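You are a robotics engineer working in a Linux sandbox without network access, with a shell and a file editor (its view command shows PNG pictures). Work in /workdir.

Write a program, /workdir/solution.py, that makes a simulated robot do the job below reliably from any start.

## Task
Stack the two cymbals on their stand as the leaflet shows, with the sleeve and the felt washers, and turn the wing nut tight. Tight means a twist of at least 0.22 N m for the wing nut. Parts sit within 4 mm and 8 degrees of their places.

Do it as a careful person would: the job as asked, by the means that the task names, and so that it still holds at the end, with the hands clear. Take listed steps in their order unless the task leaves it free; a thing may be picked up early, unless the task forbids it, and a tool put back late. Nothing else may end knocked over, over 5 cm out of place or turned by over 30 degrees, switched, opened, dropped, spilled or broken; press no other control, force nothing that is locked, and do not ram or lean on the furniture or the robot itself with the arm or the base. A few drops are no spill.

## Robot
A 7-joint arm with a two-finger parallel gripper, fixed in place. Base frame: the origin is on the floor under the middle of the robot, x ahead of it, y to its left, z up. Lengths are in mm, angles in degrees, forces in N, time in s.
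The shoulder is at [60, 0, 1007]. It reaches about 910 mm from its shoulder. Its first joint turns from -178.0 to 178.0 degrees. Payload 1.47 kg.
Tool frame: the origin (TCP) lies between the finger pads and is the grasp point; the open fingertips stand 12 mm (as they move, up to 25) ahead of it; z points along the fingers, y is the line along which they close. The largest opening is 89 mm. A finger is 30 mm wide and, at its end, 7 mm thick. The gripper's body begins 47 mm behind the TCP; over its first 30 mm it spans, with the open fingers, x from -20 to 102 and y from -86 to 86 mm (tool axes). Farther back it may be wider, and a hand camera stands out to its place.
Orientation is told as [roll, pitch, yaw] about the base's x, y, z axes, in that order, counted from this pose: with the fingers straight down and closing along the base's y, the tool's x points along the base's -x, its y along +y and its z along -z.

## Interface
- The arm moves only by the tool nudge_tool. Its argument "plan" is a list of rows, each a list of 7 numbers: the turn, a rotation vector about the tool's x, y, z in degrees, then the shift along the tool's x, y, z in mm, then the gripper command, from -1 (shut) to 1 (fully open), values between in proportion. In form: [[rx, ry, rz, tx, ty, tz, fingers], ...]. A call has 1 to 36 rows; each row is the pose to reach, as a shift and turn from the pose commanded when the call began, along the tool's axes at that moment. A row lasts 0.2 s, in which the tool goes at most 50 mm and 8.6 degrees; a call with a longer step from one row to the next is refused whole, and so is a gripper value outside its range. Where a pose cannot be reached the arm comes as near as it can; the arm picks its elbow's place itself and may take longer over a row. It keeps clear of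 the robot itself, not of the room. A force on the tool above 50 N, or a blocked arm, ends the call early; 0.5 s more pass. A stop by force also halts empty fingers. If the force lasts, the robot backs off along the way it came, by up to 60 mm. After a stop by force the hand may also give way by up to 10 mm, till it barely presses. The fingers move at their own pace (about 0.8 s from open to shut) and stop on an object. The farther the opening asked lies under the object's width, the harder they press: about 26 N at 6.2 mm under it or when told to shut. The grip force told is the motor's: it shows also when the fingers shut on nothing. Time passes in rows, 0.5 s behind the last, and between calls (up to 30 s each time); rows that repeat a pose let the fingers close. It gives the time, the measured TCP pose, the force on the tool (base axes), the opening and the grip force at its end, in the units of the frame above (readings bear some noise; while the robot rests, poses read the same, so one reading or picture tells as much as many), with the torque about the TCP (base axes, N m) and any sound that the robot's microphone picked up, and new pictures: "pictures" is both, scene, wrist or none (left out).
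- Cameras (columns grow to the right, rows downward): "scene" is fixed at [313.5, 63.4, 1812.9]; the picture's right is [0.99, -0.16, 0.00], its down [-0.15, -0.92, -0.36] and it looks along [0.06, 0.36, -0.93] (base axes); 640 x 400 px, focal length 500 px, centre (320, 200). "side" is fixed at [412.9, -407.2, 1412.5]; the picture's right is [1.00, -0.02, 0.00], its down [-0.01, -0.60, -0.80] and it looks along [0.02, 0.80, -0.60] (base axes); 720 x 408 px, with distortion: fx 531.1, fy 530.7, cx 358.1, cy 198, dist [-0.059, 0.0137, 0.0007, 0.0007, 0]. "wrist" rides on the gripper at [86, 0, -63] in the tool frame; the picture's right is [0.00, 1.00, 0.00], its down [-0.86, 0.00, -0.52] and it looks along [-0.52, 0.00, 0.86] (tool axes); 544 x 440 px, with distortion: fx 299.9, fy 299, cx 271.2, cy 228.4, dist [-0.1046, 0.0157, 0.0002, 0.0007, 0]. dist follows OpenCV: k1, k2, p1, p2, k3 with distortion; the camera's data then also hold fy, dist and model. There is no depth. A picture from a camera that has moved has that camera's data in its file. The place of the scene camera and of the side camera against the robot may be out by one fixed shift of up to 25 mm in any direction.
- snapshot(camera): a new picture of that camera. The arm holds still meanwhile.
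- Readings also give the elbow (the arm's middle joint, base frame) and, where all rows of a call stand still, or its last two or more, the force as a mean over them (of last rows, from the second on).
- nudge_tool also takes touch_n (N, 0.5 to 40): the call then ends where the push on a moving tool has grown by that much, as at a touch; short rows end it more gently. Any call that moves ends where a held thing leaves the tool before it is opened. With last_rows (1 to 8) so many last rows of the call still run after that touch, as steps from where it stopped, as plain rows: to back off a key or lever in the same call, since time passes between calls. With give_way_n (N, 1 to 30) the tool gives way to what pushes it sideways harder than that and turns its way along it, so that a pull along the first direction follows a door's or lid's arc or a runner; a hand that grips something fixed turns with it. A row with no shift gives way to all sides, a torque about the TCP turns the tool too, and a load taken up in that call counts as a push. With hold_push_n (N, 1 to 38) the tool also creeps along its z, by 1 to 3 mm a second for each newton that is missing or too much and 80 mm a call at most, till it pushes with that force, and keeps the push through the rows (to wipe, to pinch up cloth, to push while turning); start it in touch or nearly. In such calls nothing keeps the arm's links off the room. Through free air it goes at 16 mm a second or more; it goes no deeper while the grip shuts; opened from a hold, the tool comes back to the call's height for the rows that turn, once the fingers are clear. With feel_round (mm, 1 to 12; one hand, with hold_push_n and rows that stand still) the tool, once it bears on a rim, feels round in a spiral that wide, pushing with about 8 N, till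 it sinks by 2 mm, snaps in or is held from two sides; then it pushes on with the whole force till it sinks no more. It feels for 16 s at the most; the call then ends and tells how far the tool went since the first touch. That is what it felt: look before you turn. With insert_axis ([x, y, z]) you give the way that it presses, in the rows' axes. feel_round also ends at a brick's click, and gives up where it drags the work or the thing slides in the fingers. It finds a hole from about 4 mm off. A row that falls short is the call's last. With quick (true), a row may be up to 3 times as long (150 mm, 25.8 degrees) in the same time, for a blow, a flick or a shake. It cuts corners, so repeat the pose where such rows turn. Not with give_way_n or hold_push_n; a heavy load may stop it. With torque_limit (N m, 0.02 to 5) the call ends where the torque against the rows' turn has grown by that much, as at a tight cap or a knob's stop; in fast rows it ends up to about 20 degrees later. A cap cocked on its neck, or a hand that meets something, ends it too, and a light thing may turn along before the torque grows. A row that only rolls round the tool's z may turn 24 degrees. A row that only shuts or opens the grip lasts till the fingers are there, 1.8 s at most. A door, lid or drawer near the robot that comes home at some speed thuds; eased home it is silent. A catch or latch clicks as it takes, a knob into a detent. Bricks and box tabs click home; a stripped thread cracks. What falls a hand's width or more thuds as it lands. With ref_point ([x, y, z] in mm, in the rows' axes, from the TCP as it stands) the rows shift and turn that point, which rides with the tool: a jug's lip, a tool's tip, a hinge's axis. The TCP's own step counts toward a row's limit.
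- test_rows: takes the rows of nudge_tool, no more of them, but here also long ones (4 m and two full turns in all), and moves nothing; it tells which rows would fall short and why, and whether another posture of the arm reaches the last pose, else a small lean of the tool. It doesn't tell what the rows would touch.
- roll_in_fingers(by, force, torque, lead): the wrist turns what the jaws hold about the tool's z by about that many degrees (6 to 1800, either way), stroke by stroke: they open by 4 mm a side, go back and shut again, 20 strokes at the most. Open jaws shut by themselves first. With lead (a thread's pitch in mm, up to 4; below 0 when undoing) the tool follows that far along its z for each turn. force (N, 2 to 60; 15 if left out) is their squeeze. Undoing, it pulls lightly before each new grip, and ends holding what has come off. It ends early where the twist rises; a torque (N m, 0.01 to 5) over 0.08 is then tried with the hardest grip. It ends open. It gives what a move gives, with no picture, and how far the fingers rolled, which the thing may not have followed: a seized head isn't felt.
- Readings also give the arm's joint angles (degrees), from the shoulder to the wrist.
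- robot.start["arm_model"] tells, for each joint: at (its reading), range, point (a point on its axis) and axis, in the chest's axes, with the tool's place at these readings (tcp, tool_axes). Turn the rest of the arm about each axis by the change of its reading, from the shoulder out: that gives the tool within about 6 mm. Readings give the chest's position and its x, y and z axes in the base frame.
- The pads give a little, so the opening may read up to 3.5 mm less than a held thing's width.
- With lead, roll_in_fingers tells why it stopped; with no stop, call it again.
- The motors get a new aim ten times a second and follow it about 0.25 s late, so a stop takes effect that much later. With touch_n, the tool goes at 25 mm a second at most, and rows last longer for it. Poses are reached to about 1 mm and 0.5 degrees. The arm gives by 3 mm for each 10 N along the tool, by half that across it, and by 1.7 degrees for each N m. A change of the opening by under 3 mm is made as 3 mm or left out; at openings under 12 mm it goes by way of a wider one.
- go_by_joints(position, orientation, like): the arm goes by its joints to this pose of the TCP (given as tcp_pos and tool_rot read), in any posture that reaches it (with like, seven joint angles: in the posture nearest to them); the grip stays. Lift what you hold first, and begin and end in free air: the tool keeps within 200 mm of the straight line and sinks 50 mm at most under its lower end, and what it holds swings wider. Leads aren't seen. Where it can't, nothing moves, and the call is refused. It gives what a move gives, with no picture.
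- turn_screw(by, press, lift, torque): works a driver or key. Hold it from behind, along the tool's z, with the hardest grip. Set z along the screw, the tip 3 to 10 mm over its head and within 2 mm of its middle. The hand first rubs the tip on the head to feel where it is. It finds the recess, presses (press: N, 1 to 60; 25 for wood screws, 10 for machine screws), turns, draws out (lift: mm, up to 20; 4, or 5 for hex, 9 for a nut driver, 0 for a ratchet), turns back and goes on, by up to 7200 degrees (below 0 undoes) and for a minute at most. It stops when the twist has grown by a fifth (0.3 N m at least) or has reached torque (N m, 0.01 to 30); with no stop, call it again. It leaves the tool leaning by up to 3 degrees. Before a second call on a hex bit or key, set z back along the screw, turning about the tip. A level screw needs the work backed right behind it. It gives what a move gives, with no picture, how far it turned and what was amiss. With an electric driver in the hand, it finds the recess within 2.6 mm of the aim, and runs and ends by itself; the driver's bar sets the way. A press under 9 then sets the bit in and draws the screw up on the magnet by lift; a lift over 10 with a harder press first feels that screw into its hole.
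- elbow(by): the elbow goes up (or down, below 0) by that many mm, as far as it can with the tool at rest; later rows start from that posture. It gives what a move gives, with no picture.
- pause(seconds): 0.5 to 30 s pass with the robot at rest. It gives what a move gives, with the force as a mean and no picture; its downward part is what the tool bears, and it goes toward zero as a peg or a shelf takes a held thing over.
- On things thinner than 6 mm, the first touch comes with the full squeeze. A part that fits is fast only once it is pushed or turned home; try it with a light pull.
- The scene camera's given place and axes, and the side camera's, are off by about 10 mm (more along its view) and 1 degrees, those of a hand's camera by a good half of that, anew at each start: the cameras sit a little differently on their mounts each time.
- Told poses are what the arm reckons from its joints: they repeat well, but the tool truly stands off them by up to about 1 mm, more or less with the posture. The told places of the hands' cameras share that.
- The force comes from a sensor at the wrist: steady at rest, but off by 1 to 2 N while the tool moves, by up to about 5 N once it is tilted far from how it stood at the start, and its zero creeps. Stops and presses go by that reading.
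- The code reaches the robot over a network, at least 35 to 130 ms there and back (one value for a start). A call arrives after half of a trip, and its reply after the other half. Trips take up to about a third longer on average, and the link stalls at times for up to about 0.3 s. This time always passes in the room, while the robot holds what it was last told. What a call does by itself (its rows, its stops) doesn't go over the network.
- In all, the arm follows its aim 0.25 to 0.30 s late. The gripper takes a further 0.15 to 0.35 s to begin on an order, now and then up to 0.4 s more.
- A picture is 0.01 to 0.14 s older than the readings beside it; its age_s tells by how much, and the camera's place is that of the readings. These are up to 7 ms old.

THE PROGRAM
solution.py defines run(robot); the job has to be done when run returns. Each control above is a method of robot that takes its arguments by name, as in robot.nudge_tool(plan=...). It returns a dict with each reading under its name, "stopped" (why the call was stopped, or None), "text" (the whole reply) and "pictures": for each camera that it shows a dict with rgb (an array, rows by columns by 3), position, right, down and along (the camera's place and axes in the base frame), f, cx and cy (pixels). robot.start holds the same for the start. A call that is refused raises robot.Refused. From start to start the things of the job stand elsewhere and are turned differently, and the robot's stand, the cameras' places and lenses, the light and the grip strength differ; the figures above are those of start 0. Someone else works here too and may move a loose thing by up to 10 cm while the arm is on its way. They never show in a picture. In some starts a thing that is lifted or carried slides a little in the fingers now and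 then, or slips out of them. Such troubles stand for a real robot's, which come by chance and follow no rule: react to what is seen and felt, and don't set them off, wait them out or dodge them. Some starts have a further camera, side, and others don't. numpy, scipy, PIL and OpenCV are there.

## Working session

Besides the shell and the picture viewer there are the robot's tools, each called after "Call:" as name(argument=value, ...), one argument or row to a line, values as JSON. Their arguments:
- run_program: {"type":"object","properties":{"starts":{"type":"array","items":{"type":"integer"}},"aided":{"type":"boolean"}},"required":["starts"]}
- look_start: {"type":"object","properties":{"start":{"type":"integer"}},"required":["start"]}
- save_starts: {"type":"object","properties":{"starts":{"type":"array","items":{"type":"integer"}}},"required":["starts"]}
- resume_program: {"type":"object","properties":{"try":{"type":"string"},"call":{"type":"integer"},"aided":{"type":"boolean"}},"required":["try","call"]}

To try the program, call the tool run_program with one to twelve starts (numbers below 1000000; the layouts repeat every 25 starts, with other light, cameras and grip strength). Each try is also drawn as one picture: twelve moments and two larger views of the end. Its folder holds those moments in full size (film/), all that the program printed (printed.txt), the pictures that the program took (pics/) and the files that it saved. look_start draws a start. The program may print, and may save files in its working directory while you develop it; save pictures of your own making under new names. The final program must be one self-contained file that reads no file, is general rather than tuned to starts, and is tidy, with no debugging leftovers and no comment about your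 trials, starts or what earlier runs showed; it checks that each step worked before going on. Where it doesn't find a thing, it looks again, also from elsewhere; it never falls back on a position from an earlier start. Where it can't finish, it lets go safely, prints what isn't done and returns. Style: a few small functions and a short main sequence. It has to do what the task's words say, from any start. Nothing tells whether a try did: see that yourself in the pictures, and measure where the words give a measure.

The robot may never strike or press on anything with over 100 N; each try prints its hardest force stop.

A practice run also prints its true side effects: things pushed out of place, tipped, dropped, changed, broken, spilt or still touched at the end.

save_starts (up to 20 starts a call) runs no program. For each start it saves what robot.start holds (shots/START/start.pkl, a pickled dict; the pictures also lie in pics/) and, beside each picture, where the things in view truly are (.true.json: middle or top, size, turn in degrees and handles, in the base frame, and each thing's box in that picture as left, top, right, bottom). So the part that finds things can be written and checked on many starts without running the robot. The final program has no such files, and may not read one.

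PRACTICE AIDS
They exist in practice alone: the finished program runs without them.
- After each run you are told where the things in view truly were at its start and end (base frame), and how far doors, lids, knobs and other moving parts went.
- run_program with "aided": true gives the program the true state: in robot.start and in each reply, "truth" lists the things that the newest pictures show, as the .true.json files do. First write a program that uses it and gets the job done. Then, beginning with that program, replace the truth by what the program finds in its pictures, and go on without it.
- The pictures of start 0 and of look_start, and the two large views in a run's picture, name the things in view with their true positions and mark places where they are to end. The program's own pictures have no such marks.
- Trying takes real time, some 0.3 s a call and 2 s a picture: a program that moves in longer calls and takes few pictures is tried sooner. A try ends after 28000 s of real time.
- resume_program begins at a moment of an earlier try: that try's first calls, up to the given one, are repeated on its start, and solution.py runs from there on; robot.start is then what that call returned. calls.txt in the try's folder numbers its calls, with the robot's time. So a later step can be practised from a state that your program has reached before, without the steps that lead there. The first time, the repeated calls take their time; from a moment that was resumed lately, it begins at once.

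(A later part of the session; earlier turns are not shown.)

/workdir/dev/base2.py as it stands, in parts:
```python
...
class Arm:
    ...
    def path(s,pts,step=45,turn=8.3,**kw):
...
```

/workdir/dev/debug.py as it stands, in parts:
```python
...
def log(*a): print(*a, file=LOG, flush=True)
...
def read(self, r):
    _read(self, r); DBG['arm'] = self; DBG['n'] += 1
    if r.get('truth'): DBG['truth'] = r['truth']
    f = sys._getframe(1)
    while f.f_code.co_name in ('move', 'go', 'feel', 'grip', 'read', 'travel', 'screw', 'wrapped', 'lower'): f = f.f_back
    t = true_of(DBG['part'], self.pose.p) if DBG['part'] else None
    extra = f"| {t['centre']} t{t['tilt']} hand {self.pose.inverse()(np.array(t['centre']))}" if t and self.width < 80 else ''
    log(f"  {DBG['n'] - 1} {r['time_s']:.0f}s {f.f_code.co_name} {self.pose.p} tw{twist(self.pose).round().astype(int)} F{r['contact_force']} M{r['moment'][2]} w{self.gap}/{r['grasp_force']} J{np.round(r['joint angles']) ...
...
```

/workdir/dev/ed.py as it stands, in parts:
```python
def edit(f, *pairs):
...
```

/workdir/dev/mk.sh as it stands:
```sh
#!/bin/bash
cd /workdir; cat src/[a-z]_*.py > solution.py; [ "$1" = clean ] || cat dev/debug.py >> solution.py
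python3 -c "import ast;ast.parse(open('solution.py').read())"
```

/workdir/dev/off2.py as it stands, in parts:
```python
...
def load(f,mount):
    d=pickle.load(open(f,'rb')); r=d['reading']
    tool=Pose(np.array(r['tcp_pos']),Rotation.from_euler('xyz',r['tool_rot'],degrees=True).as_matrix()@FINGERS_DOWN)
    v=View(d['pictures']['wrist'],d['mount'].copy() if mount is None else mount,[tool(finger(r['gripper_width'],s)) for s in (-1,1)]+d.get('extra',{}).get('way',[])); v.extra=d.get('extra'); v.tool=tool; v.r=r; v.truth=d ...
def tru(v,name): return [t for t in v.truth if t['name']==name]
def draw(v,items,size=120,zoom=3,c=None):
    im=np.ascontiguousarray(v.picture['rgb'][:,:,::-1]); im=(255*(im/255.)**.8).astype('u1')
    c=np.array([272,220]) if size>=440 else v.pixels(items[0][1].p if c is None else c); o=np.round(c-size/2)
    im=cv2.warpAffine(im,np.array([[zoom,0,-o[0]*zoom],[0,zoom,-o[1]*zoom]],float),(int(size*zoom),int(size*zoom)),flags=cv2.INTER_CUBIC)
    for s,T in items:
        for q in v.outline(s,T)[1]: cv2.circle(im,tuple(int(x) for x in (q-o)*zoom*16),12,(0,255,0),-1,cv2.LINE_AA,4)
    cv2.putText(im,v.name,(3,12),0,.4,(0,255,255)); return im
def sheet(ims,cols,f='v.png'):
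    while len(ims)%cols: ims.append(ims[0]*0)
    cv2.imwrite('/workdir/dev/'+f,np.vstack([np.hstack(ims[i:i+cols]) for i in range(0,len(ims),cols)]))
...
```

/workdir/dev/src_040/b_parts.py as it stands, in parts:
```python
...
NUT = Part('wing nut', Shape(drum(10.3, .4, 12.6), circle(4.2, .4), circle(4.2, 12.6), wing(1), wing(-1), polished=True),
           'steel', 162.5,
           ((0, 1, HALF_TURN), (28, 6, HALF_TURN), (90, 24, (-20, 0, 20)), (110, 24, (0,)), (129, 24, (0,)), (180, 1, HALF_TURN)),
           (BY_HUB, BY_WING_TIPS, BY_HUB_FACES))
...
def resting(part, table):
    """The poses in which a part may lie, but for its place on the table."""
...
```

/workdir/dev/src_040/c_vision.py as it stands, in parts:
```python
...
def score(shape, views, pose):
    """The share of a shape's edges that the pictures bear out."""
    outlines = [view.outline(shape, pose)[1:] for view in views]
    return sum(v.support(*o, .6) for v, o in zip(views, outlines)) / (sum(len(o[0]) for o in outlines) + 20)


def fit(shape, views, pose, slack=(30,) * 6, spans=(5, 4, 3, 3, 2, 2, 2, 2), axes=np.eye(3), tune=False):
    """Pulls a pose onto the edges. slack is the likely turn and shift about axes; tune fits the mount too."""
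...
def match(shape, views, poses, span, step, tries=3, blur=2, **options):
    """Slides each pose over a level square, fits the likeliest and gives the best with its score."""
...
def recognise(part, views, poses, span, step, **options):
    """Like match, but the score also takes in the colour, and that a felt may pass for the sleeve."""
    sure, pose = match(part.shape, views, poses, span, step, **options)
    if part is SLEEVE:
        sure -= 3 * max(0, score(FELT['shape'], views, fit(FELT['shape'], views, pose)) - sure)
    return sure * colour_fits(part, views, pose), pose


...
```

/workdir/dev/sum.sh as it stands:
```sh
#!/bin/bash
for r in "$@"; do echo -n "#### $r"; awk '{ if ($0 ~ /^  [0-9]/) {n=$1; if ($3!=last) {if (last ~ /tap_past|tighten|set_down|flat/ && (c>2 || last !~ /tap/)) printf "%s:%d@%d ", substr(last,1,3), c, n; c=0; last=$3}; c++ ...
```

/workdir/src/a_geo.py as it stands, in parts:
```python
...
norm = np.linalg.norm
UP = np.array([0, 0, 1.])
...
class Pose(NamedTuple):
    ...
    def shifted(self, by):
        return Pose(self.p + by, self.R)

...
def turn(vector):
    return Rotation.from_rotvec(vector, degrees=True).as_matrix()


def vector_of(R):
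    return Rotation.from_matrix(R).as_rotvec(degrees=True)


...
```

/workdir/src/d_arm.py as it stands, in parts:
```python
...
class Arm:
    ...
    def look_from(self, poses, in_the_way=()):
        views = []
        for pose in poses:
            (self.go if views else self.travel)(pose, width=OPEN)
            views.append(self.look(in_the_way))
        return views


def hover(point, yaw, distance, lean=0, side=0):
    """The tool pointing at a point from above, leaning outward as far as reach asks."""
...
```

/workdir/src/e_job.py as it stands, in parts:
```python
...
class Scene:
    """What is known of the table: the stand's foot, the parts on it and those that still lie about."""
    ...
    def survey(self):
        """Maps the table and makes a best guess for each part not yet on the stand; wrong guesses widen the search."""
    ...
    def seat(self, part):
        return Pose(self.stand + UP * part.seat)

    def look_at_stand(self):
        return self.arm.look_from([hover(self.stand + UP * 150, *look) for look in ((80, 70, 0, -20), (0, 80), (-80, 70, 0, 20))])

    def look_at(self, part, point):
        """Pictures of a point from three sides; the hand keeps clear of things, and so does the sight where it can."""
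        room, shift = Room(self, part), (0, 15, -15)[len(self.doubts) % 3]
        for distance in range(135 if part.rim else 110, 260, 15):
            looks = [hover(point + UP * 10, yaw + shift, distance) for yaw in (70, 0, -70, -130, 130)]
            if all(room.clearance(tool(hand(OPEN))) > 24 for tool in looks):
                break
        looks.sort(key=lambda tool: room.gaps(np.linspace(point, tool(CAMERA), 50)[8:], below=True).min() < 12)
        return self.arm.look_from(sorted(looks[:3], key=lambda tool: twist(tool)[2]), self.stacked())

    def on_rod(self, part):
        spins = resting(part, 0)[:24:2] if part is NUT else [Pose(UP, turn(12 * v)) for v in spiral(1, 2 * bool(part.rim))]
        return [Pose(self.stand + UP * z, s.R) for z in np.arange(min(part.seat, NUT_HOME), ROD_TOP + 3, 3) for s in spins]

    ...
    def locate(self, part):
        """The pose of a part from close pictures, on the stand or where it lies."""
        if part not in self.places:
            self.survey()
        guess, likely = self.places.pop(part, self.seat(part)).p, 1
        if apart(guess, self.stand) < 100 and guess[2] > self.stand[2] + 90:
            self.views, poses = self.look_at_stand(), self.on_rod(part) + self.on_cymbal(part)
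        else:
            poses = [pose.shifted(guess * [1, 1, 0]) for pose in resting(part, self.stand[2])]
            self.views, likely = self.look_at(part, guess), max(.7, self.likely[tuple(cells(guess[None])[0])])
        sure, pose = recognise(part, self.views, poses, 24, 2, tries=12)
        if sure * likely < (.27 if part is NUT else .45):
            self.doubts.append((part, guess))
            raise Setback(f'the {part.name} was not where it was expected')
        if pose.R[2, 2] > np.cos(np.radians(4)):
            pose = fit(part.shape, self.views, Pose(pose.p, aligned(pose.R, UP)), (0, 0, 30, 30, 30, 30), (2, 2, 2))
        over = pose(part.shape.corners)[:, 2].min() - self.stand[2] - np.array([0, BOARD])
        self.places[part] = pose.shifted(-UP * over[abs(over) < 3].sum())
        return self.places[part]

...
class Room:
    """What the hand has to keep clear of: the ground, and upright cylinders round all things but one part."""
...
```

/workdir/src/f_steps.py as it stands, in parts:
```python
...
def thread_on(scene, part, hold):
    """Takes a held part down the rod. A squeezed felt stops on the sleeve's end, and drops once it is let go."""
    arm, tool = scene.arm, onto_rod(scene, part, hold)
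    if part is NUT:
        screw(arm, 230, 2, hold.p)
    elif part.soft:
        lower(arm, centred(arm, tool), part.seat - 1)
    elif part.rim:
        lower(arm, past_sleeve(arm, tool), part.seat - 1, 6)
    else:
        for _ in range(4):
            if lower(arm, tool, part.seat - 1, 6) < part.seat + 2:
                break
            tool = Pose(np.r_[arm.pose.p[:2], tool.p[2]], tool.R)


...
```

```bash
cd /workdir; dev/sum.sh 043_start28{3,4,5,6,7,8,9} 043_start29{0,1,2,3,4} | cut -c1-420; grep -n "^recognise\|^located wing\|^survey\|SETBACK in put_on" runs/043_start285/log.txt | tail -75 | cut -c1-170 | head -50
```

```text
#### 043_start283
sleeve: r.77 [-0.1 -0.5 20. ] tap:6@63 r.61 
red: r.87 [ 1.4 0.5 20.2] r.70 
large: r.78 [-1.1 3.3 99. ] r.72 
first: r.80 [ 0.4 -0.3 20.9] r.74 
small: r.78 [-0.8 1.3 74.4] r.60 
second: r.80 set:5@239 r.79 [-0.7 -0.8 20.4] r.68 
wing: r.48 [-1.1 0.4 16.3] tap:10@303 r.52 tig:94@406 r.40 
#### 043_start284
sleeve: r.81 [-0.9 -0.2 19.7] r.59 
red: r.83 [ 0.1 0.7 19.7] r.72 
large: r.79 [ 0.3 -2.6 98.1] r.72 
first: r.71 set:5@181 r.78 [ 0.2 0.6 19.3] r.73 
small: r.78 [ 0.1 1. 72.2] r.60 
second: r.79 [-0.2 0.3 20.1] r.67 
wing: r.52 set:5@308 r.52 [-0.8 0.1 15.7] tap:10@336 r.49 tig:84@429 r.42 
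#### 043_start285
sleeve: r.70 set:5@56 r.78 [-0.9 0.9 20.6] r.60 
red: r.85 [-0.3 0.4 21.9] r.70 
large: r.78 [ 0.9 3.3 97.2] r.70 
first: r.81 [-0.9 0.7 20.5] r.73 
small: r.78 [ 1.1 1.5 72.9] r.58 
second: r.78 [ 0.1 0.4 21. ] r.65 
wing: r.49 [ 0.1 -1.1 16.6] r.49 tig:70@364 r.27 !!NOTTHERE@370 r.18 !!NOTTHERE@388 r.20 !!NOTTHERE@406 r.18 !!NOTTHERE@426 r.14 !!NOTTHERE@444 r.16 !!NOTTHERE@462 r.23 !!NOTTHERE@484 r.13 !!NOTTHERE@504 r.20 !!NOTTHERE@524 r.13 !!NOTTHERE@542 r.20 !!NOTTHERE@562 r.19 !!NOTTHERE@582 r.21 !!NOTTHERE@602 r.16 !!NOTTHERE@622 r.18 !!NOTTHERE@640 r.13 !!NOTTHERE@660 r.21 !!NOTTHERE@680 r.16 !!NOTTHERE@700 r.13 !!NOTTHERE@
#### 043_start286
sleeve: r.69 [-0.1 0.3 19.6] r.57 
red: r.84 [ 0.3 0.1 20. ] r.73 
large: r.79 [-0.7 3.6 98.7] r.72 
first: r.78 [-46. 32. 262.] !!SLIPOUT@150 r.00 !!NOTTHERE@157 r.79 [ 0.7 -2.8 88.4] !!SLIPOUT@183 r.72 
small: r.79 [-1.4 1.1 74.8] r.60 
second: r.70 set:5@249 r.78 [ 0.5 0.4 19.3] r.65 
wing: r.53 [-1.4 -0.2 15.4] r.49 tig:113@429 r.41 
#### 043_start287
sleeve: r.69 set:5@56 r.78 [-2.3 -0.3 19.1] r.60 
red: r.86 [-0.7 -0.7 19.5] r.72 
large: r.78 [-1.2 3.5 98.2] r.71 
first: r.81 [-0.8 -0.7 20.1] r.73 
small: r.79 [-0.8 0.7 72.2] r.61 
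second: r.78 [ 0.1 -0.5 19.8] r.68 
wing: r.54 !!the fingers did not get the wing nut@281 r.53 set:5@301 r.54 [ 0.2 -0.3 15.7] tap:24@341 r.51 tig:69@421 r.43 
#### 043_start288
sleeve: r.78 !!the fingers did not get the sleeve@49 r.00 !!NOTTHERE@56 r.79 [ 0.6 -0.2 19.7] r.60 
red: r.86 [ 0.2 -0.1 20.3] r.73 
large: r.80 [ 1.4 3.7 99. ] r.71 
first: r.80 [ 0.1 -0.4 21.2] r.73 
small: r.81 [ 1.4 1.6 74.3] r.62 
second: r.79 set:5@268 r.80 [ 0.5 -0.2 21.2] r.67 
wing: r.46 set:5@321 r.50 [ 0. 0.4 17.8] tap:4@341 r.51 tig:73@423 r.44 
#### 043_start289
sleeve: r.71 [ 33.2 71.3 231.6] !!SLIPOUT@51 r.00 !!NOTTHERE@58 r.80 [-0.7 -0.3 20.4] tap:4@92 r.60 
red: r.83 [-0.8 0.5 21.7] r.72 
large: r.78 [-0.4 3.7 98.1] r.71 
first: r.78 [-1.2 0.1 21.8] r.72 
small: r.78 [-0.3 1.7 73.3] r.59 
second: r.81 [-0.9 -0.6 21. ] r.68 
wing: r.50 [-0.1 -0.5 16.9] r.50 tig:74@388 r.42 
#### 043_start290
sleeve: r.61 set:1@52 r0.00 !!NOTTHERE@58 r.79 [-0.9 -0.5 19.8] r.62 
red: r.88 [-0.1 0.3 20.3] r.73 
large: r.79 [ 0.6 3.7 97.4] r.71 
first: r.78 [ 1.2 0.3 20.4] r.75 
small: r.79 [ 0.3 1.6 72.2] r.57 
second: r.83 [-0.4 0. 21.4] r.69 
wing: r.49 set:5@302 r.54 [ 0.2 0.1 16.5] tap:10@328 r.50 tig:69@406 r.44 
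#### 043_start291
sleeve: !!the stand was not found@47 r.78 [ 16.7 64.9 220.1] !!SLIPOUT@125 r.00 !!NOTTHERE@132 r0.29 !!NOTTHERE@150 r.59 [ 1.2 0. 16.6] r.61 
red: r.86 [ 0.2 -0.4 21.1] r.74 
large: r.80 [ 0.8 4.1 98. ] r.74 
first: r.82 [ -6.4 -55.1 254.4] !!SLIPOUT@279 r.00 !!NOTTHERE@286 r.84 !!the fingers did not get the first black felt@309 r.84 [-0.2 -0.6 21. ] r.74 
small: r.81 [ 0.4 0.9 74.6] r.64 
second: r.81 [ 0.8 0. 21.1] r.71 
wing: r.53 set:5@441 r.50 [ 0.8 0.2 16.9] tap:4@463 r.52 tig:97@569 r.43 
#### 043_start292
sleeve: r.74 [ 1.4 -0.4 21.2] r.60 
red: r.88 [ 1.2 -0.1 21.4] r.74 
large: r.79 [ 2.8 4.2 105.3] tap:34@152 r.75 
first: r.79 [ 2.6 -0.3 24. ] r.74 
small: r.80 [ 0. 2.1 74.5] r.60 
second: r.82 !!the fingers did not get the second black felt@260 r.83 [ 0.9 0.3 21.4] r.68 
wing: r.56 [ 0.3 0.5 17.8] tap:6@323 r.53 tig:81@413 r.32 
#### 043_start293
sleeve: r.76 [ 1.1 -0.2 20.5] tap:26@81 r.60 
red: r.83 !!the fingers did not get the red felt@99 r.83 [-0.5 -0.3 21.3] r.71 
large: r.80 [ 2.8 4.3 102.9] tap:32@186 r.74 
first: r.78 [ 0.5 -0.3 24.2] r.73 
small: r.78 [ 4.4 1.4 76.4] tap:30@288 r.60 
second: r.80 [ 0.3 -0.2 21.8] r.69 
wing: r.47 set:1@359 r.18 !!NOTTHERE@365 r.51 set:5@396 r.48 set:5@415 r.53 !!the fingers did not get the wing nut@429 r.12 !!NOTTHERE@436 r.54 set:5@467 r.43 set:5@486 r.46 set:6@504 r.50 [ 0.5 0.2 17.4] tap:4@526 r.53 tig:66@603 r.43 
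#### 043_start294
sleeve: r.78 [ 0. -0.2 20.3] r.61 
red: r.86 [-1.1 -0.9 20.6] r.73 
large: r.77 [ 5.2 3.7 100.7] tap:12@152 r.69 
first: r.82 [-0.6 -0.4 21.2] r.74 
small: r.78 [-0.6 1. 73.3] r.59 
second: r.79 [ 0.3 -1. 20.7] r.68 
wing: r.48 [ 0.6 0.5 17.8] r.49 tig:92@405 r.43 
224:recognise 0.58 [523.9 259.8 881.6] tilt 0.2
231:recognise 0.78 [ 99.4 472.9 741. ] tilt 1.1
262:recognise 0.65 [524.2 259.6 883.8] tilt 0.7
269:recognise 0.49 [604.7  59.3 750.2] tilt 1.1
270:located wing nut [604.5  59.4 749.6] err [-0.5  0.4  0.1] tilt 0.0/0 roll 0
291:recognise 0.49 [523.9 259.9 902.9] tilt 0.8
292:located wing nut [524.  260.  902.9] err [-1.   0.   1.4] tilt 0.0/0 roll 0
368:recognise 0.27 [523.5 259.8 894.6] tilt 1.6
370:SETBACK in put_on the wing nut was not where it was expected
379:survey wing nu[782.  78. 750.]
383:recognise 0.18 [777.1  88.7 756.3] tilt 88.4
385:SETBACK in put_on the wing nut was not where it was expected
394:survey wing nu[249. 748. 747.]
398:recognise 0.20 [260.6 748.6 744.7] tilt 26.8
400:SETBACK in put_on the wing nut was not where it was expected
409:survey wing nu[265. 309. 751.]
415:recognise 0.18 [270.3 304.1 754.2] tilt 117.6
417:SETBACK in put_on the wing nut was not where it was expected
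426:survey wing nu[544. 516. 760.]
430:recognise 0.14 [535.8 510.3 758.4] tilt 94.1
432:SETBACK in put_on the wing nut was not where it was expected
441:survey wing nu[557. -16. 753.]
445:recognise 0.16 [560.    5.2 763.5] tilt 119.7
447:SETBACK in put_on the wing nut was not where it was expected
458:survey wing nu[281. 696. 761.]
464:recognise 0.23 [296.1 719.8 738.4] tilt 5.5
466:SETBACK in put_on the wing nut was not where it was expected
475:survey wing nu[ 18. 610. 741.]
481:recognise 0.13 [ 18.9 620.3 751. ] tilt 89.7
483:SETBACK in put_on the wing nut was not where it was expected
492:survey wing nu[ 691. -148.  759.]
498:recognise 0.20 [ 710.3 -132.4  747.1] tilt 88.7
500:SETBACK in put_on the wing nut was not where it was expected
509:survey wing nu[379. 525. 760.]
513:recognise 0.13 [369.4 527.3 757. ] tilt 105.7
515:SETBACK in put_on the wing nut was not where it was expected
524:survey wing nu[482. 529. 753.]
530:recognise 0.20 [486.8 524.3 746. ] tilt 91.3
532:SETBACK in put_on the wing nut was not where it was expected
541:survey wing nu[535. 540. 753.]
547:recognise 0.19 [539.4 548.  756. ] tilt 107.4
549:SETBACK in put_on the wing nut was not where it was expected
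558:survey wing nu[329. 690. 739.]
564:recognise 0.21 [308.5 707.6 741.3] tilt 1.4
566:SETBACK in put_on the wing nut was not where it was expected
575:survey wing nu[565. -46. 787.]
581:recognise 0.16 [568.6 -59.4 762.3] tilt 79.0
583:SETBACK in put_on the wing nut was not where it was expected
592:survey wing nu[802. 424. 757.]
596:recognise 0.18 [815.2 407.5 752.1] tilt 89.5
```

```bash
cd /workdir; ls runs/043_start285/*locate.pkl | sed -n 38,60p | tr '\n' ' '; cat dev/off2.py 2>/dev/null | head -40; cat dev/off.py | head -40; cat dev/base2.py | head -30
```

```text
runs/043_start285/264_locate.pkl runs/043_start285/266_locate.pkl runs/043_start285/268_locate.pkl runs/043_start285/270_locate.pkl runs/043_start285/272_locate.pkl runs/043_start285/289_locate.pkl runs/043_start285/291_locate.pkl runs/043_start285/293_locate.pkl runs/043_start285/367_locate.pkl runs/043_start285/369_locate.pkl runs/043_start285/371_locate.pkl runs/043_start285/385_locate.pkl runs/043_start285/387_locate.pkl runs/043_start285/389_locate.pkl runs/043_start285/403_locate.pkl runs/043_start285/405_locate.pkl runs/043_start285/407_locate.pkl runs/043_start285/423_locate.pkl runs/043_start285/425_locate.pkl runs/043_start285/427_locate.pkl runs/043_start285/441_locate.pkl runs/043_start285/443_locate.pkl runs/043_start285/445_locate.pkl import glob,os,time,sys,pickle
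for f in sorted(glob.glob('/workdir/src/[a-e]_*.py')): exec(compile(open(f).read(),f,'exec'))
RUNS=sorted(glob.glob('/workdir/runs/01[45]_*'))
def load(f,mount):
    d=pickle.load(open(f,'rb')); r=d['reading']
    tool=Pose(np.array(r['tcp_pos']),Rotation.from_euler('xyz',r['tool_rot'],degrees=True).as_matrix()@FINGERS_DOWN)
    v=View(d['pictures']['wrist'],d['mount'].copy() if mount is None else mount,[tool(finger(r['gripper_width'],s)) for s in (-1,1)]+d.get('extra',{}).get('way',[])); v.extra=d.get('extra'); v.tool=tool; v.r=r; v.truth=d.get('truth'); v.name=os.path.basename(f)[:-4]; return v
def tru(v,name): return [t for t in v.truth if t['name']==name]
def draw(v,items,size=120,zoom=3,c=None):
    im=np.ascontiguousarray(v.picture['rgb'][:,:,::-1]); im=(255*(im/255.)**.8).astype('u1')
    c=np.array([272,220]) if size>=440 else v.pixels(items[0][1].p if c is None else c); o=np.round(c-size/2)
    im=cv2.warpAffine(im,np.array([[zoom,0,-o[0]*zoom],[0,zoom,-o[1]*zoom]],float),(int(size*zoom),int(size*zoom)),flags=cv2.INTER_CUBIC)
    for s,T in items:
        for q in v.outline(s,T)[1]: cv2.circle(im,tuple(int(x) for x in (q-o)*zoom*16),12,(0,255,0),-1,cv2.LINE_AA,4)
    cv2.putText(im,v.name,(3,12),0,.4,(0,255,255)); return im
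def sheet(ims,cols,f='v.png'):
    while len(ims)%cols: ims.append(ims[0]*0)
    cv2.imwrite('/workdir/dev/'+f,np.vstack([np.hstack(ims[i:i+cols]) for i in range(0,len(ims),cols)]))
def calib(d): return np.load(d+'/mount.npy')
import glob,os,time,sys
exec(open('/workdir/dev/base2.py').read()); exec(open('/workdir/dev/vis.py').read())
RUNS=sorted(glob.glob('/workdir/runs/01[45]_*'))
def load(f,mount):
    d=pickle.load(open(f,'rb')); r=d['reading']
    v=View(d['pictures']['wrist'],np.array(r['tcp_pos']),Rot.from_euler('xyz',r['tool_rot'],degrees=True).as_matrix()@DOWN,r['gripper_width'],mount); v.truth=d.get('truth'); v.name=os.path.basename(f)[:-4]; return v
def tru(v,name): return [t for t in v.truth if t['name']==name]
def draw(v,items,size=120,zoom=3,c=None):
    im=np.ascontiguousarray(v.pic['rgb'][:,:,::-1]); im=(255*(im/255.)**.8).astype('u1')
    c=v.pixels(items[0][1] if c is None else c); o=np.round(c-size/2)
    im=cv2.warpAffine(im,np.array([[zoom,0,-o[0]*zoom],[0,zoom,-o[1]*zoom]],float),(int(size*zoom),int(size*zoom)),flags=cv2.INTER_CUBIC)
    for s,p,R in items:
        for q in v.outline(s,p,R)[1]: cv2.circle(im,tuple(int(x) for x in (q-o)*zoom*16),12,(0,255,0),-1,cv2.LINE_AA,4)
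    cv2.putText(im,v.name,(3,12),0,.4,(0,255,255)); return im
def sheet(ims,cols,f='v.png'):
    while len(ims)%cols: ims.append(ims[0]*0)
    cv2.imwrite('/workdir/dev/'+f,np.vstack([np.hstack(ims[i:i+cols]) for i in range(0,len(ims),cols)]))
I3=np.eye(3)
exec(open('/workdir/dev/shapes.py').read())
FIX=(1e-3,1e-3,1e-3,30,30,5)
def calib(d):
    f=d+'/mount.npy'
    if os.path.exists(f): return np.load(f)
    m=np.zeros(6); V=[load(f'{d}/stand{k}.pkl',m) for k in range(8)]
    C=[tru(v,'cymbal stand')[0]['centre'] for v in V]; V=[v for v,c in zip(V,C) if c==C[-1]]
    p,R=fit(BASE,V,np.r_[C[-1][:2],740],I3,slack=FIX,spans=(20,15,10,6,4,3),tune=True)
    p,R=fit(STAND,V,p,I3,slack=FIX,spans=(4,3,2,2,2),tune=True); np.save(f,m); return m
NAMES={'red':('red felt washer',FELT,6),'black':('black felt washer',FELT,6),'sleeve':('cymbal sleeve',SLEEVE,22),'wing':('wing nut',NUT,11.5),'large':('large cymbal',LARGE,11),'small':('small cymbal',SMALL,9.5)}
def groups(d,kind):
    m=calib(d)
    for f in sorted(glob.glob(f'{d}/{kind}*_0.pkl')):
        V=[load(g,m) for g in sorted(glob.glob(f[:-5]+'*.pkl'))]; aim=V[0].p+V[0].R[:,2]*115
        yield V,min([t for v in V for t in tru(v,NAMES[kind][0])],key=lambda t:np.linalg.norm(t['centre']-aim))
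import numpy as np, cv2, pickle
from scipy.spatial.transform import Rotation as Rot
UP=np.array([0,0,1.]); SHOULDER=np.array([60,0,1007.]); DOWN=np.diag([-1.,1,-1])
def unit(v): return np.asarray(v,float)/np.linalg.norm(v)
def rv(v): return Rot.from_rotvec(v,degrees=True).as_matrix()
def lg(R): return Rot.from_matrix(R).as_rotvec(degrees=True)
def hd(a): return np.array([np.cos(np.radians(a)),np.sin(np.radians(a)),0])
def azi(p): return np.degrees(np.arctan2(p[1],p[0]-SHOULDER[0]))
def polar(az,r,z): return np.r_[SHOULDER[:2],z]+r*hd(az)
def radius(p): return np.hypot(p[0]-SHOULDER[0],p[1])
def down(az,yaw=0,lean=0): return rv(lean*hd(az-90))@rv(UP*(az+yaw+180))@DOWN
def tip(w): return np.sqrt(55**2-(w/2-9)**2)-29.7
def reach(p,R):
    v=p-247*R[:,2]-SHOULDER; b=v@R[:,2]; return np.hypot(np.sqrt(v@v-b*b)-76,b)
def between(a,b,step,turn):
    ends=[np.r_[azi(p),radius(p),p[2],lg(down(azi(p)).T@R)] for p,R in (a,b)]
    pose=lambda q:(polar(*q[:3]),down(q[0])@rv(q[3:]))
    n=1
    while True:
        P=[pose(q) for q in np.linspace(*ends,n+1)]
        need=max(max(np.linalg.norm(q-p)/step,np.linalg.norm(lg(R.T@Q))/turn) for (p,R),(q,Q) in zip(P,P[1:]))
        if need<=1: return P[1:]
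        n=int(np.ceil(n*need))
class Arm:
    def __init__(s,robot):
        s.robot=robot; s.w=88.9; s.take(robot.start,True); s.T={}
    def take(s,r,sync):
        s.r=r; s.p=np.array(r['tcp_pos'],float); s.R=Rot.from_euler('xyz',r['tool_rot'],degrees=True).as_matrix()@DOWN
        if sync: s.pc,s.Rc=s.p,s.R
    def path(s,pts,step=45,turn=8.3,**kw):
```

```bash
cd /workdir; cat dev/t24.py; cat dev/t22.py | head -50
```

```text
import re,glob,sys,types,pickle,time
src=''.join(open(f).read() for f in sorted(glob.glob('src/[a-z]_*.py'))); exec(src)
np.set_printoptions(precision=1,suppress=True)
d=sys.argv[1]; V=[]; mount=np.zeros(6)
for f in sorted(glob.glob(f'runs/{d}/*survey.pkl'))[:5]:
    e=pickle.load(open(f,'rb')); r=e['reading']; mount[:]=e['mount']
    tool=Pose(np.array(r['tcp_pos']),Rotation.from_euler('xyz',r['tool_rot'],degrees=True).as_matrix()@FINGERS_DOWN)
    V.append(View(e['pictures']['wrist'],mount,[tool(finger(r['gripper_width'],s)) for s in (-1,1)]))
sc=Scene(None); sc.stand=e['extra']['stand']; sc.map_table(*mosaic(V,749)[:2])
for p in STACK[2],STACK[4]: sc.guess_cymbal(p,V)
for p in STACK[:6]: sc.done.append(p); sc.stack=Shape(*sc.stack.pieces,*(q+UP*p.seat for q in p.shape.pieces))
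rng=np.random.default_rng(0); a0=bearing(sc.stand)
for part in NUT,STACK[5]:
  P=[p for p in resting(part,sc.stand[2]) if p(part.shape.corners)[:,2].min()<sc.stand[2]+1]
  for r in 108,135,160:
    out=[]
    for a in range(0,360,60):
        pose=P[rng.integers(len(P)) if part is NUT else 0].shifted(sc.stand*[1,1,0]+r*heading(a0+a)+UP*(9 if r<80 else 0)); sc.places={part:pose}
        g=min([w[0] for w in grasps(part,pose,Room(sc,part))],default=999); t=time.time()
        s=''
        if g>=100:
            w=min(pushes(sc,part,pose),key=lambda w:w[0],default=None)
            s='none' if w is None else f'{w[0]:.0f} lean{angle(w[1].R[:,2],-UP):.0f} r{apart(pose.p+70*w[2],sc.stand):.0f} {time.time()-t:.1f}s'
        out.append(f'{a}:{g:.0f} {s}')
    print(part.name[:6],r,' | '.join(out))
import re,glob,sys
src=''.join(open(f).read() for f in sorted(glob.glob('src/[a-z]_*.py'))); exec(src)
np.set_printoptions(precision=0,suppress=True)
names=[p.name for p in STACK]
def nums(s): return np.array([float(x) for x in s.split()])
def links(tool,out):
    c=tool.back(247).p-76*out; right=np.cross(tool.R[:,2],out); home=(SHOULDER-c)/norm(SHOULDER-c)+.2*UP
    return c,np.array([c+s*right+t*home for s in (0,30,60) for t in (0,40,80,120)]+[c+38*out,c+76*out])
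def planar(tool):
    v=tool.back(247).p-SHOULDER; o=v-(v@tool.R[:,2])*tool.R[:,2]; return o/norm(o)
rows=[]
for f in sorted(glob.glob('runs/0[23]*/log.txt')):
    if f<'runs/029': continue
    stand=None;k=0
    for l in open(f):
        m=re.match(r'(?:stand|follow \w+) \[([^]]*)\]',l)
        if m: stand=nums(m[1])
        if l.startswith('== '): k=names.index(l[3:].strip())
        m=re.match(r'  (\d+) \d+s (\w+) \[([^]]*)\] tw\[([^]]*)\].* J\[([^]]*)\]',l)
        if m and stand is not None:
            p=nums(m[3]); tool=Pose(p,down(bearing(p))@turn(nums(m[4]))); J=nums(m[5])
            out=tool.R@heading(-J[3]); r=[]
            cyl=[(13,105),(4,167)]+[(19,140)]*(k>0)+[(100,112),(35,130)]*(k>2)+[(75,128),(35,144),(19,156)]*(k>4)
            for o in out,planar(tool):
                c,P=links(tool,o)
                r.append(min(np.hypot(np.maximum(apart(P,stand)-a,0),np.maximum(P[:,2]-stand[2]-h,0)).min() for a,h in cyl)-42)
            c,P=links(tool,out)
            rows.append((f[5:-8],int(m[1]),m[2],names[k],r[0],r[1],P[:,2].min()-42-740,angle(out,planar(tool)),J))
import pickle; pickle.dump(rows,open('dev/links.pk','wb'))
for fn in sorted({r[2] for r in rows}):
    R=[r for r in rows if r[2]==fn]
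    seen=set(); L=[]
    for r in sorted(R,key=lambda r:r[4]):
        if r[0] not in seen and r[4]<45 and len(L)<7: seen.add(r[0]); L.append(f'{r[0][:3]}/{r[0][9:]}:{r[1]} {r[3][:6]} {r[4]:.0f}/{r[5]:.0f}')
    low=min(R,key=lambda r:r[6])
    print(fn,len(R),'min table',round(low[6]),low[0],low[1],'angle95',np.percentile([r[7] for r in R],[95,100]),L)
```

```bash
cd /workdir; cat > dev/t25.py <<'E'
exec(open('/workdir/dev/off2.py').read())
np.set_printoptions(precision=2,suppress=True)
ims=[]
for d,ns in (('043_start285',(367,369,371)),('043_start292',None),('043_start288',None)):
    fs=sorted(glob.glob(f'runs/{d}/*locate.pkl')); fs=[f'runs/{d}/{n}_locate.pkl' for n in ns] if ns else fs[-3:]
    V=[load(f,None) for f in fs]; sc=Scene(None); sc.stand=V[0].extra['stand']
    s,p=recognise(NUT,V,sc.on_rod(NUT),24,2,tries=12)
    t=tru(V[0],'wing nut')[0]; print(d,s,p.p,t['centre'],t.get('turn'),np.degrees(np.arctan2(p.R[1,0],p.R[0,0])),[score(NUT.shape,[v],p) for v in V], t.keys())
    ims+=[draw(v,[],size=110,zoom=2,c=p.p+UP*8) for v in V]+[draw(v,[(NUT.shape,p)],size=110,zoom=2,c=p.p+UP*8) for v in V]
sheet(ims,6)
E
python3 dev/t25.py
```

```text
043_start285 0.2699983991781131 [523.46 259.76 894.62] [525.0, 260.0, 905.0] None 29.7319006158397 [np.float64(0.21718351168433583), np.float64(0.3767427835672094), np.float64(0.1746862743153436)] dict_keys(['name', 'centre', 'size', 'yaw', 'tilt', 'foot_top_z'])
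043_start292 0.32363203301876503 [404.79 367.81 894.89] [405.0, 369.0, 905.0] None 134.87898794703375 [np.float64(0.1797057737299453), np.float64(0.3537213719229301), np.float64(0.3575362607516953)] dict_keys(['name', 'centre', 'size', 'yaw', 'tilt', 'foot_top_z'])
043_start288 0.4400018206249967 [588.54 406.4  894.41] [590.0, 407.0, 905.0] None 46.41793003955806 [np.float64(0.3393274704293645), np.float64(0.5262086839185606), np.float64(0.3625490881536816)] dict_keys(['name', 'centre', 'size', 'yaw', 'tilt', 'foot_top_z'])
```

View /workdir/dev/v.png

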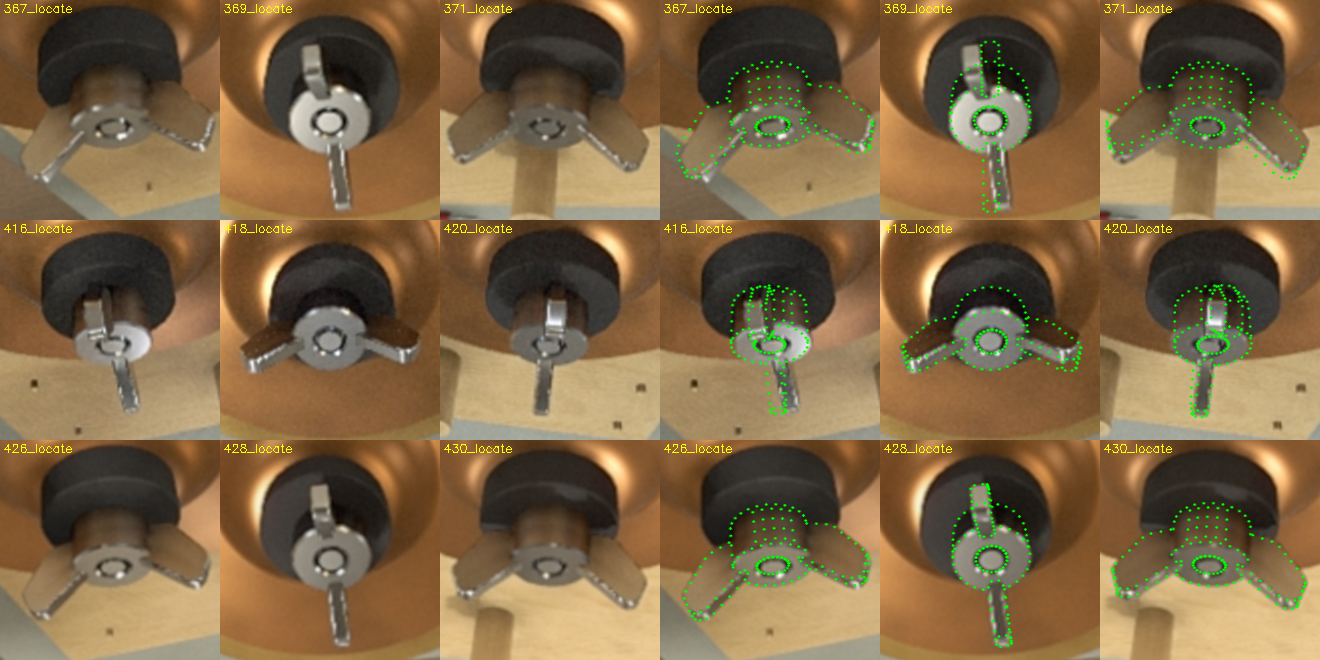

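```bash
cd /workdir; cat > dev/t25.py <<'E'
exec(open('/workdir/dev/off2.py').read())
np.set_printoptions(precision=2,suppress=True)
ims=[]
yaw=lambda p:np.degrees(np.arctan2(p.R[1,0],p.R[0,0]))
for d,ns in (('043_start285',(367,369,371)),('043_start292',None)):
    fs=sorted(glob.glob(f'runs/{d}/*locate.pkl')); fs=[f'runs/{d}/{n}_locate.pkl' for n in ns] if ns else fs[-3:]
    V=[load(f,None) for f in fs]; sc=Scene(None); sc.stand=V[0].extra['stand']
    t=tru(V[0],'wing nut')[0]; print(t)
    for pose in sc.on_rod(NUT)[:12]:
        s,p=match(NUT.shape,V,[pose],24,2); print(f'{yaw(pose):.0f} -> {yaw(p):.1f} {s:.2f} {p.p}')
    for y in range(-10,11,2):
        pose=Pose(sc.stand+UP*154,turn(UP*(t['yaw']+y))); p=fit(NUT.shape,V,pose); print(f'  {yaw(pose):.0f} {score(NUT.shape,V,pose):.2f} -> {yaw(p):.1f} {score(NUT.shape,V,p):.2f}')
E
python3 dev/t25.py
```

```text
{'name': 'wing nut', 'centre': [525.0, 260.0, 905.0], 'size': [49.0, 21.0, 23.0], 'yaw': 40.0, 'tilt': 0, 'foot_top_z': [894.0, 917.0]}
0 -> -0.6 0.12 [522.55 259.9  895.12]
15 -> 17.9 0.20 [524.21 260.21 894.56]
30 -> 29.7 0.27 [523.46 259.76 894.62]
45 -> 43.9 0.25 [523.36 259.89 895.1 ]
60 -> 60.4 0.21 [523.38 259.49 894.57]
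75 -> 73.2 0.17 [523.3  259.32 894.58]
90 -> 91.7 0.16 [523.57 259.65 894.55]
105 -> 104.7 0.14 [523.5  259.9  894.63]
120 -> 118.1 0.10 [523.11 260.31 894.89]
135 -> 132.2 0.18 [523.26 259.82 894.67]
150 -> 149.7 0.13 [523.97 260.08 894.61]
165 -> 166.8 0.12 [522.6  260.09 895.14]
  30 0.25 -> 29.6 0.27
  32 0.24 -> 37.9 0.37
  34 0.26 -> 39.0 0.38
  36 0.29 -> 39.1 0.38
  38 0.33 -> 39.4 0.38
  40 0.34 -> 39.8 0.38
  42 0.31 -> 39.8 0.38
  44 0.27 -> 39.9 0.38
  46 0.24 -> 40.2 0.38
  48 0.22 -> 41.4 0.37
  50 0.20 -> 49.0 0.25
{'name': 'wing nut', 'centre': [405.0, 369.0, 905.0], 'size': [49.0, 21.0, 23.0], 'yaw': -39.0, 'tilt': 0, 'foot_top_z': [893.0, 917.0]}
0 -> -1.3 0.18 [404.2  367.68 894.71]
15 -> 13.4 0.17 [404.46 367.73 894.76]
30 -> 29.7 0.17 [404.39 367.75 894.75]
45 -> 42.2 0.16 [404.54 367.75 894.79]
60 -> 58.7 0.16 [404.62 367.84 894.81]
75 -> 74.3 0.18 [404.72 367.84 894.94]
90 -> 90.4 0.18 [404.78 367.97 894.94]
105 -> 104.2 0.17 [404.61 368.06 894.89]
120 -> 120.3 0.23 [404.64 367.88 894.95]
135 -> 134.9 0.32 [404.79 367.81 894.89]
150 -> 151.1 0.26 [404.37 367.67 894.83]
165 -> 164.3 0.21 [404.62 367.6  894.84]
  -49 0.25 -> -50.1 0.29
  -47 0.21 -> -42.8 0.34
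  -45 0.25 -> -39.5 0.45
  -43 0.30 -> -39.4 0.45
  -41 0.38 -> -39.3 0.45
  -39 0.41 -> -39.3 0.45
  -37 0.35 -> -39.3 0.45
  -35 0.28 -> -39.3 0.45
  -33 0.23 -> -39.2 0.45
  -31 0.20 -> -29.7 0.25
  -29 0.21 -> -29.0 0.25
```

```bash
cd /workdir; cat > dev/t26.py <<'E'
exec(open('/workdir/dev/off2.py').read())
import re
from multiprocessing import Pool
np.set_printoptions(precision=1,suppress=True)
def job(d):
    out=[]
    L=open(d+'/log.txt').read().split('\n'); fs=sorted(glob.glob(d+'/*locate.pkl'),key=lambda f:int(os.path.basename(f)[:-11]))
    G=[fs[i:i+3] for i in range(0,len(fs),3)]
    R=[re.match(r'recognise (\S+) \[([^]]*)\]',l) for l in L if l.startswith('recognise')]
    if len(R)!=len(G): return [(d,'mismatch')]
    for g,m in zip(G,R):
        if pickle.load(open(g[0],'rb'))['extra']['part']!='wing nut': continue
        V=[load(f,None) for f in g]; sc=Scene(None); sc.stand=V[0].extra['stand']; at=np.array([float(x) for x in m[2].split()])
        rod=at[2]>860
        poses=sc.on_rod(NUT) if rod else [p.shifted(at*[1,1,0]) for p in resting(NUT,sc.stand[2])]
        s,p=recognise(NUT,V,poses,6,2,tries=12)
        s2,p2=recognise(NUT,V,[p@Pose(0*UP,turn(UP*a)) for a in range(-12,13,4)],1,1,tries=7)
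        t=tru(V[0],'wing nut'); e=norm(p2(UP*11.5)-t[0]['centre']) if t else 999
        out.append((d[-12:],g[0][-14:-11],rod,float(m[1]),round(s,2),round(s2,2),round(norm(vector_of(p.R.T@p2.R))),round(e,1)))
    return out
if __name__=='__main__':
    with Pool(2) as P: A=sum(P.map(job,sorted(glob.glob('runs/04[03]_*')),1),[])
    pickle.dump(A,open('dev/t26.pk','wb'))
    print([a for a in A if len(a)==2]); A=[a for a in A if len(a)>2]
    for name,sel in (('rod true',lambda a:a[2] and a[7]<6),('table true',lambda a:not a[2] and a[7]<6),('false',lambda a:a[7]>=6)):
        B=[a for a in A if sel(a)]; print(name,len(B),'before',np.percentile([a[4] for a in B],[0,10,50,90,100]).round(2).tolist(),'after',np.percentile([a[5] for a in B],[0,10,50,90,100]).round(2).tolist())
    for a in A:
        if a[6]>2 and a[7]<6 or a[2] and a[7]>=6: print(a)
E
time OMP_NUM_THREADS=1 OPENBLAS_NUM_THREADS=1 python3 dev/t26.py; grep -n "^way\|^located wing\|SETBACK in put\|^recog" runs/043_start293/log.txt | tail -32 | cut -c1-160
```

```text
[]
rod true 46 before [0.27, 0.37, 0.44, 0.52, 0.53] after [0.36, 0.41, 0.46, 0.52, 0.53]
table true 68 before [0.33, 0.35, 0.48, 0.53, 0.56] after [0.33, 0.35, 0.48, 0.53, 0.56]
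false 29 before [0.09, 0.12, 0.16, 0.2, 0.23] after [0.09, 0.11, 0.14, 0.21, 0.25]
('040_start266', '326', np.True_, 0.32, np.float64(0.32), np.float64(0.49), 7, np.float64(0.8))
('040_start272', '263', np.False_, 0.47, np.float64(0.46), np.float64(0.47), 4, np.float64(1.7))
('040_start274', '432', np.True_, 0.34, np.float64(0.34), np.float64(0.46), 5, np.float64(1.4))
('040_start276', '311', np.True_, 0.12, np.float64(0.12), np.float64(0.12), 2, np.float64(273.7))
('040_start276', '346', np.True_, 0.11, np.float64(0.13), np.float64(0.14), 3, np.float64(192.5))
('040_start276', '380', np.False_, 0.36, np.float64(0.33), np.float64(0.35), 4, np.float64(2.1))
('040_start276', '406', np.False_, 0.34, np.float64(0.34), np.float64(0.35), 3, np.float64(1.9))
('040_start276', '414', np.False_, 0.34, np.float64(0.35), np.float64(0.35), 3, np.float64(2.4))
('040_start277', '303', np.False_, 0.38, np.float64(0.38), np.float64(0.38), 5, np.float64(0.9))
('040_start281', '273', np.False_, 0.42, np.float64(0.42), np.float64(0.44), 6, np.float64(1.6))
('043_start285', '367', np.True_, 0.27, np.float64(0.27), np.float64(0.38), 10, np.float64(1.7))
('043_start292', '416', np.True_, 0.32, np.float64(0.32), np.float64(0.45), 8, np.float64(1.8))
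('043_start293', '399', np.False_, 0.48, np.float64(0.48), np.float64(0.48), 4, np.float64(1.5))
350:located wing nut [857.2 -24.  757.3] err [-1.2  0.3  1. ] tilt 129.3/129 roll -1
351:way cost 84 width 48.5 off axis 170
366:recognise 0.18 [852.5  -3.9 750.1] tilt 79.4
368:SETBACK in put_on the wing nut was not where it was expected
381:recognise 0.51 [820.    0.8 766.8] tilt 128.1
382:located wing nut [820.    0.8 766. ] err [-0.2  1.1  0.9] tilt 128.1/129 roll -1
383:way cost 78 width 48.5 off axis 150
401:recognise 0.48 [578.3 137.3 751.4] tilt 91.1
402:located wing nut [578.3 137.3 751.9] err [-0.5  0.3  1.7] tilt 91.1/90 roll -21
403:way cost 41 width 12.2 off axis 90
421:recognise 0.53 [542.3 125.8 741.3] tilt 0.9
422:located wing nut [542.2 125.6 740.8] err [-0.8  0.6  0.3] tilt 0.0/0 roll 0
423:way cost 2 width 21 off axis 0
431:SETBACK in put_on the fingers did not get the wing nut
438:recognise 0.12 [538.9 146.4 758.7] tilt 88.0
440:SETBACK in put_on the wing nut was not where it was expected
453:recognise 0.54 [532.  163.5 757.8] tilt 130.6
454:located wing nut [532.  163.5 757.6] err [-0.9  0.7  1.1] tilt 130.6/129 roll 1
455:way cost 82 width 48.5 off axis 160
473:recognise 0.43 [541.5 129.  757.8] tilt 130.8
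474:located wing nut [541.5 129.  757.8] err [-0.1  0.9  1.3] tilt 130.8/129 roll 1
475:way cost 72 width 48.5 off axis 130
491:recognise 0.46 [543.1 120.5 751. ] tilt 90.0
492:located wing nut [543.1 120.5 751.4] err [-0.5  0.7  1.4] tilt 90.0/90 roll -16
493:way cost 24 width 12.2 off axis 90
512:recognise 0.50 [540.9 124.7 740.7] tilt 0.6
513:located wing nut [541.  124.6 740.8] err [-1.   0.6  0.3] tilt 0.0/0 roll 0
514:way cost 3 width 21 off axis 0
538:recognise 0.53 [556.5 294.7 902.7] tilt 0.4
539:located wing nut [556.4 294.6 902.6] err [-0.6  0.6  1.1] tilt 0.0/0 roll 0
611:recognise 0.43 [556.3 294.6 894.4] tilt 0.5
612:located wing nut [556.2 294.6 894.5] err [-0.8  0.6  1. ] tilt 0.0/0 roll -0
real	1m34.416s
user	2m54.791s
sys	0m0.850s
```

```bash
cd /workdir; cp -r src dev/src_043; cat dev/ed.py; python3 - <<'E'
import sys; sys.path.insert(0,'dev')
from ed import edit
edit('src/e_job.py',
("""    def look_at_stand(self):
        return self.arm.look_from([hover(self.stand + UP * 150, *look) for look in ((80, 70, 0, -20), (0, 80), (-80, 70, 0, 20))])

    def look_at(self, part, point):
""","""    def look_at_stand(self, shift):
        looks = (80, 70, 0, -20), (0, 80), (-80, 70, 0, 20)
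        return self.arm.look_from([hover(self.stand + UP * 150, yaw + shift, *look) for yaw, *look in looks])

    def look_at(self, part, point, shift):
"""),
("room, shift = Room(self, part), (0, 15, -15)[len(self.doubts) % 3]","room = Room(self, part)"),
('''        """The pose of a part from close pictures, on the stand or where it lies."""
        if part not in self.places:
            self.survey()
        guess, likely = self.places.pop(part, self.seat(part)).p, 1
''','''        """The pose of a part from close pictures. A lost one is sought on the table and now and then on the stand."""
        if part not in self.places and len(self.doubts) % 4 != 2:
            self.survey()
        guess, likely, shift = self.places.pop(part, self.seat(part)).p, 1, (0, 15, -15)[len(self.doubts) % 3]
'''),
("self.look_at_stand(), self.on_rod","self.look_at_stand(shift), self.on_rod"),
("self.look_at(part, guess), max","self.look_at(part, guess, shift), max"),
("""        if sure * likely < (.27""","""        if part is NUT:
            spun = [Pose(pose.p, pose.R @ turn(UP * a)) for a in range(-12, 13, 4)]
            sure, pose = recognise(part, self.views, spun, 1, 1, tries=len(spun))
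        if sure * likely < (.28"""))
E
grep -n "look_at" src/*.py dev/debug.py | cut -c1-170; sed -n '/def locate/,/def seated/p' src/e_job.py
```

```text
def edit(f, *pairs):
    f='/workdir/src/'+f if '/' not in f else f; s=open(f).read()
    for a,b in pairs:
        if isinstance(a,tuple):
            i=s.index(a[0]); j=s.index(a[1],i) if a[1] else len(s); s=s[:i]+b+s[j:]
        else:
            assert s.count(a)==1,(f,a,s.count(a)); s=s.replace(a,b)
    open(f,'w').write(s)
src/e_job.py:90:    def look_at_stand(self, shift):
src/e_job.py:94:    def look_at(self, part, point, shift):
src/e_job.py:119:            self.views, poses = self.look_at_stand(shift), self.on_rod(part) + self.on_cymbal(part)
src/e_job.py:122:            self.views, likely = self.look_at(part, guess, shift), max(.7, self.likely[tuple(cells(guess[None])[0])])
dev/debug.py:30:    f = sys._getframe(1); f = f.f_back if f.f_code.co_name == 'look_from' else f; f = f.f_back if f.f_code.co_name in ('look_at_stand', 'look_at') else f
    def locate(self, part):
        """The pose of a part from close pictures. A lost one is sought on the table and now and then on the stand."""
        if part not in self.places and len(self.doubts) % 4 != 2:
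            self.survey()
        guess, likely, shift = self.places.pop(part, self.seat(part)).p, 1, (0, 15, -15)[len(self.doubts) % 3]
        if apart(guess, self.stand) < 100 and guess[2] > self.stand[2] + 90:
            self.views, poses = self.look_at_stand(shift), self.on_rod(part) + self.on_cymbal(part)
        else:
            poses = [pose.shifted(guess * [1, 1, 0]) for pose in resting(part, self.stand[2])]
            self.views, likely = self.look_at(part, guess, shift), max(.7, self.likely[tuple(cells(guess[None])[0])])
        sure, pose = recognise(part, self.views, poses, 24, 2, tries=12)
        if part is NUT:
            spun = [Pose(pose.p, pose.R @ turn(UP * a)) for a in range(-12, 13, 4)]
            sure, pose = recognise(part, self.views, spun, 1, 1, tries=len(spun))
        if sure * likely < (.28 if part is NUT else .45):
            self.doubts.append((part, guess))
            raise Setback(f'the {part.name} was not where it was expected')
        if pose.R[2, 2] > np.cos(np.radians(4)):
            pose = fit(part.shape, self.views, Pose(pose.p, aligned(pose.R, UP)), (0, 0, 30, 30, 30, 30), (2, 2, 2))
        over = pose(part.shape.corners)[:, 2].min() - self.stand[2] - np.array([0, BOARD])
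        self.places[part] = pose.shifted(-UP * over[abs(over) < 3].sum())
        return self.places[part]

    def seated(self, part, pose):
```

```bash
cd /workdir; dev/mk.sh
```

```text
(no output)
```

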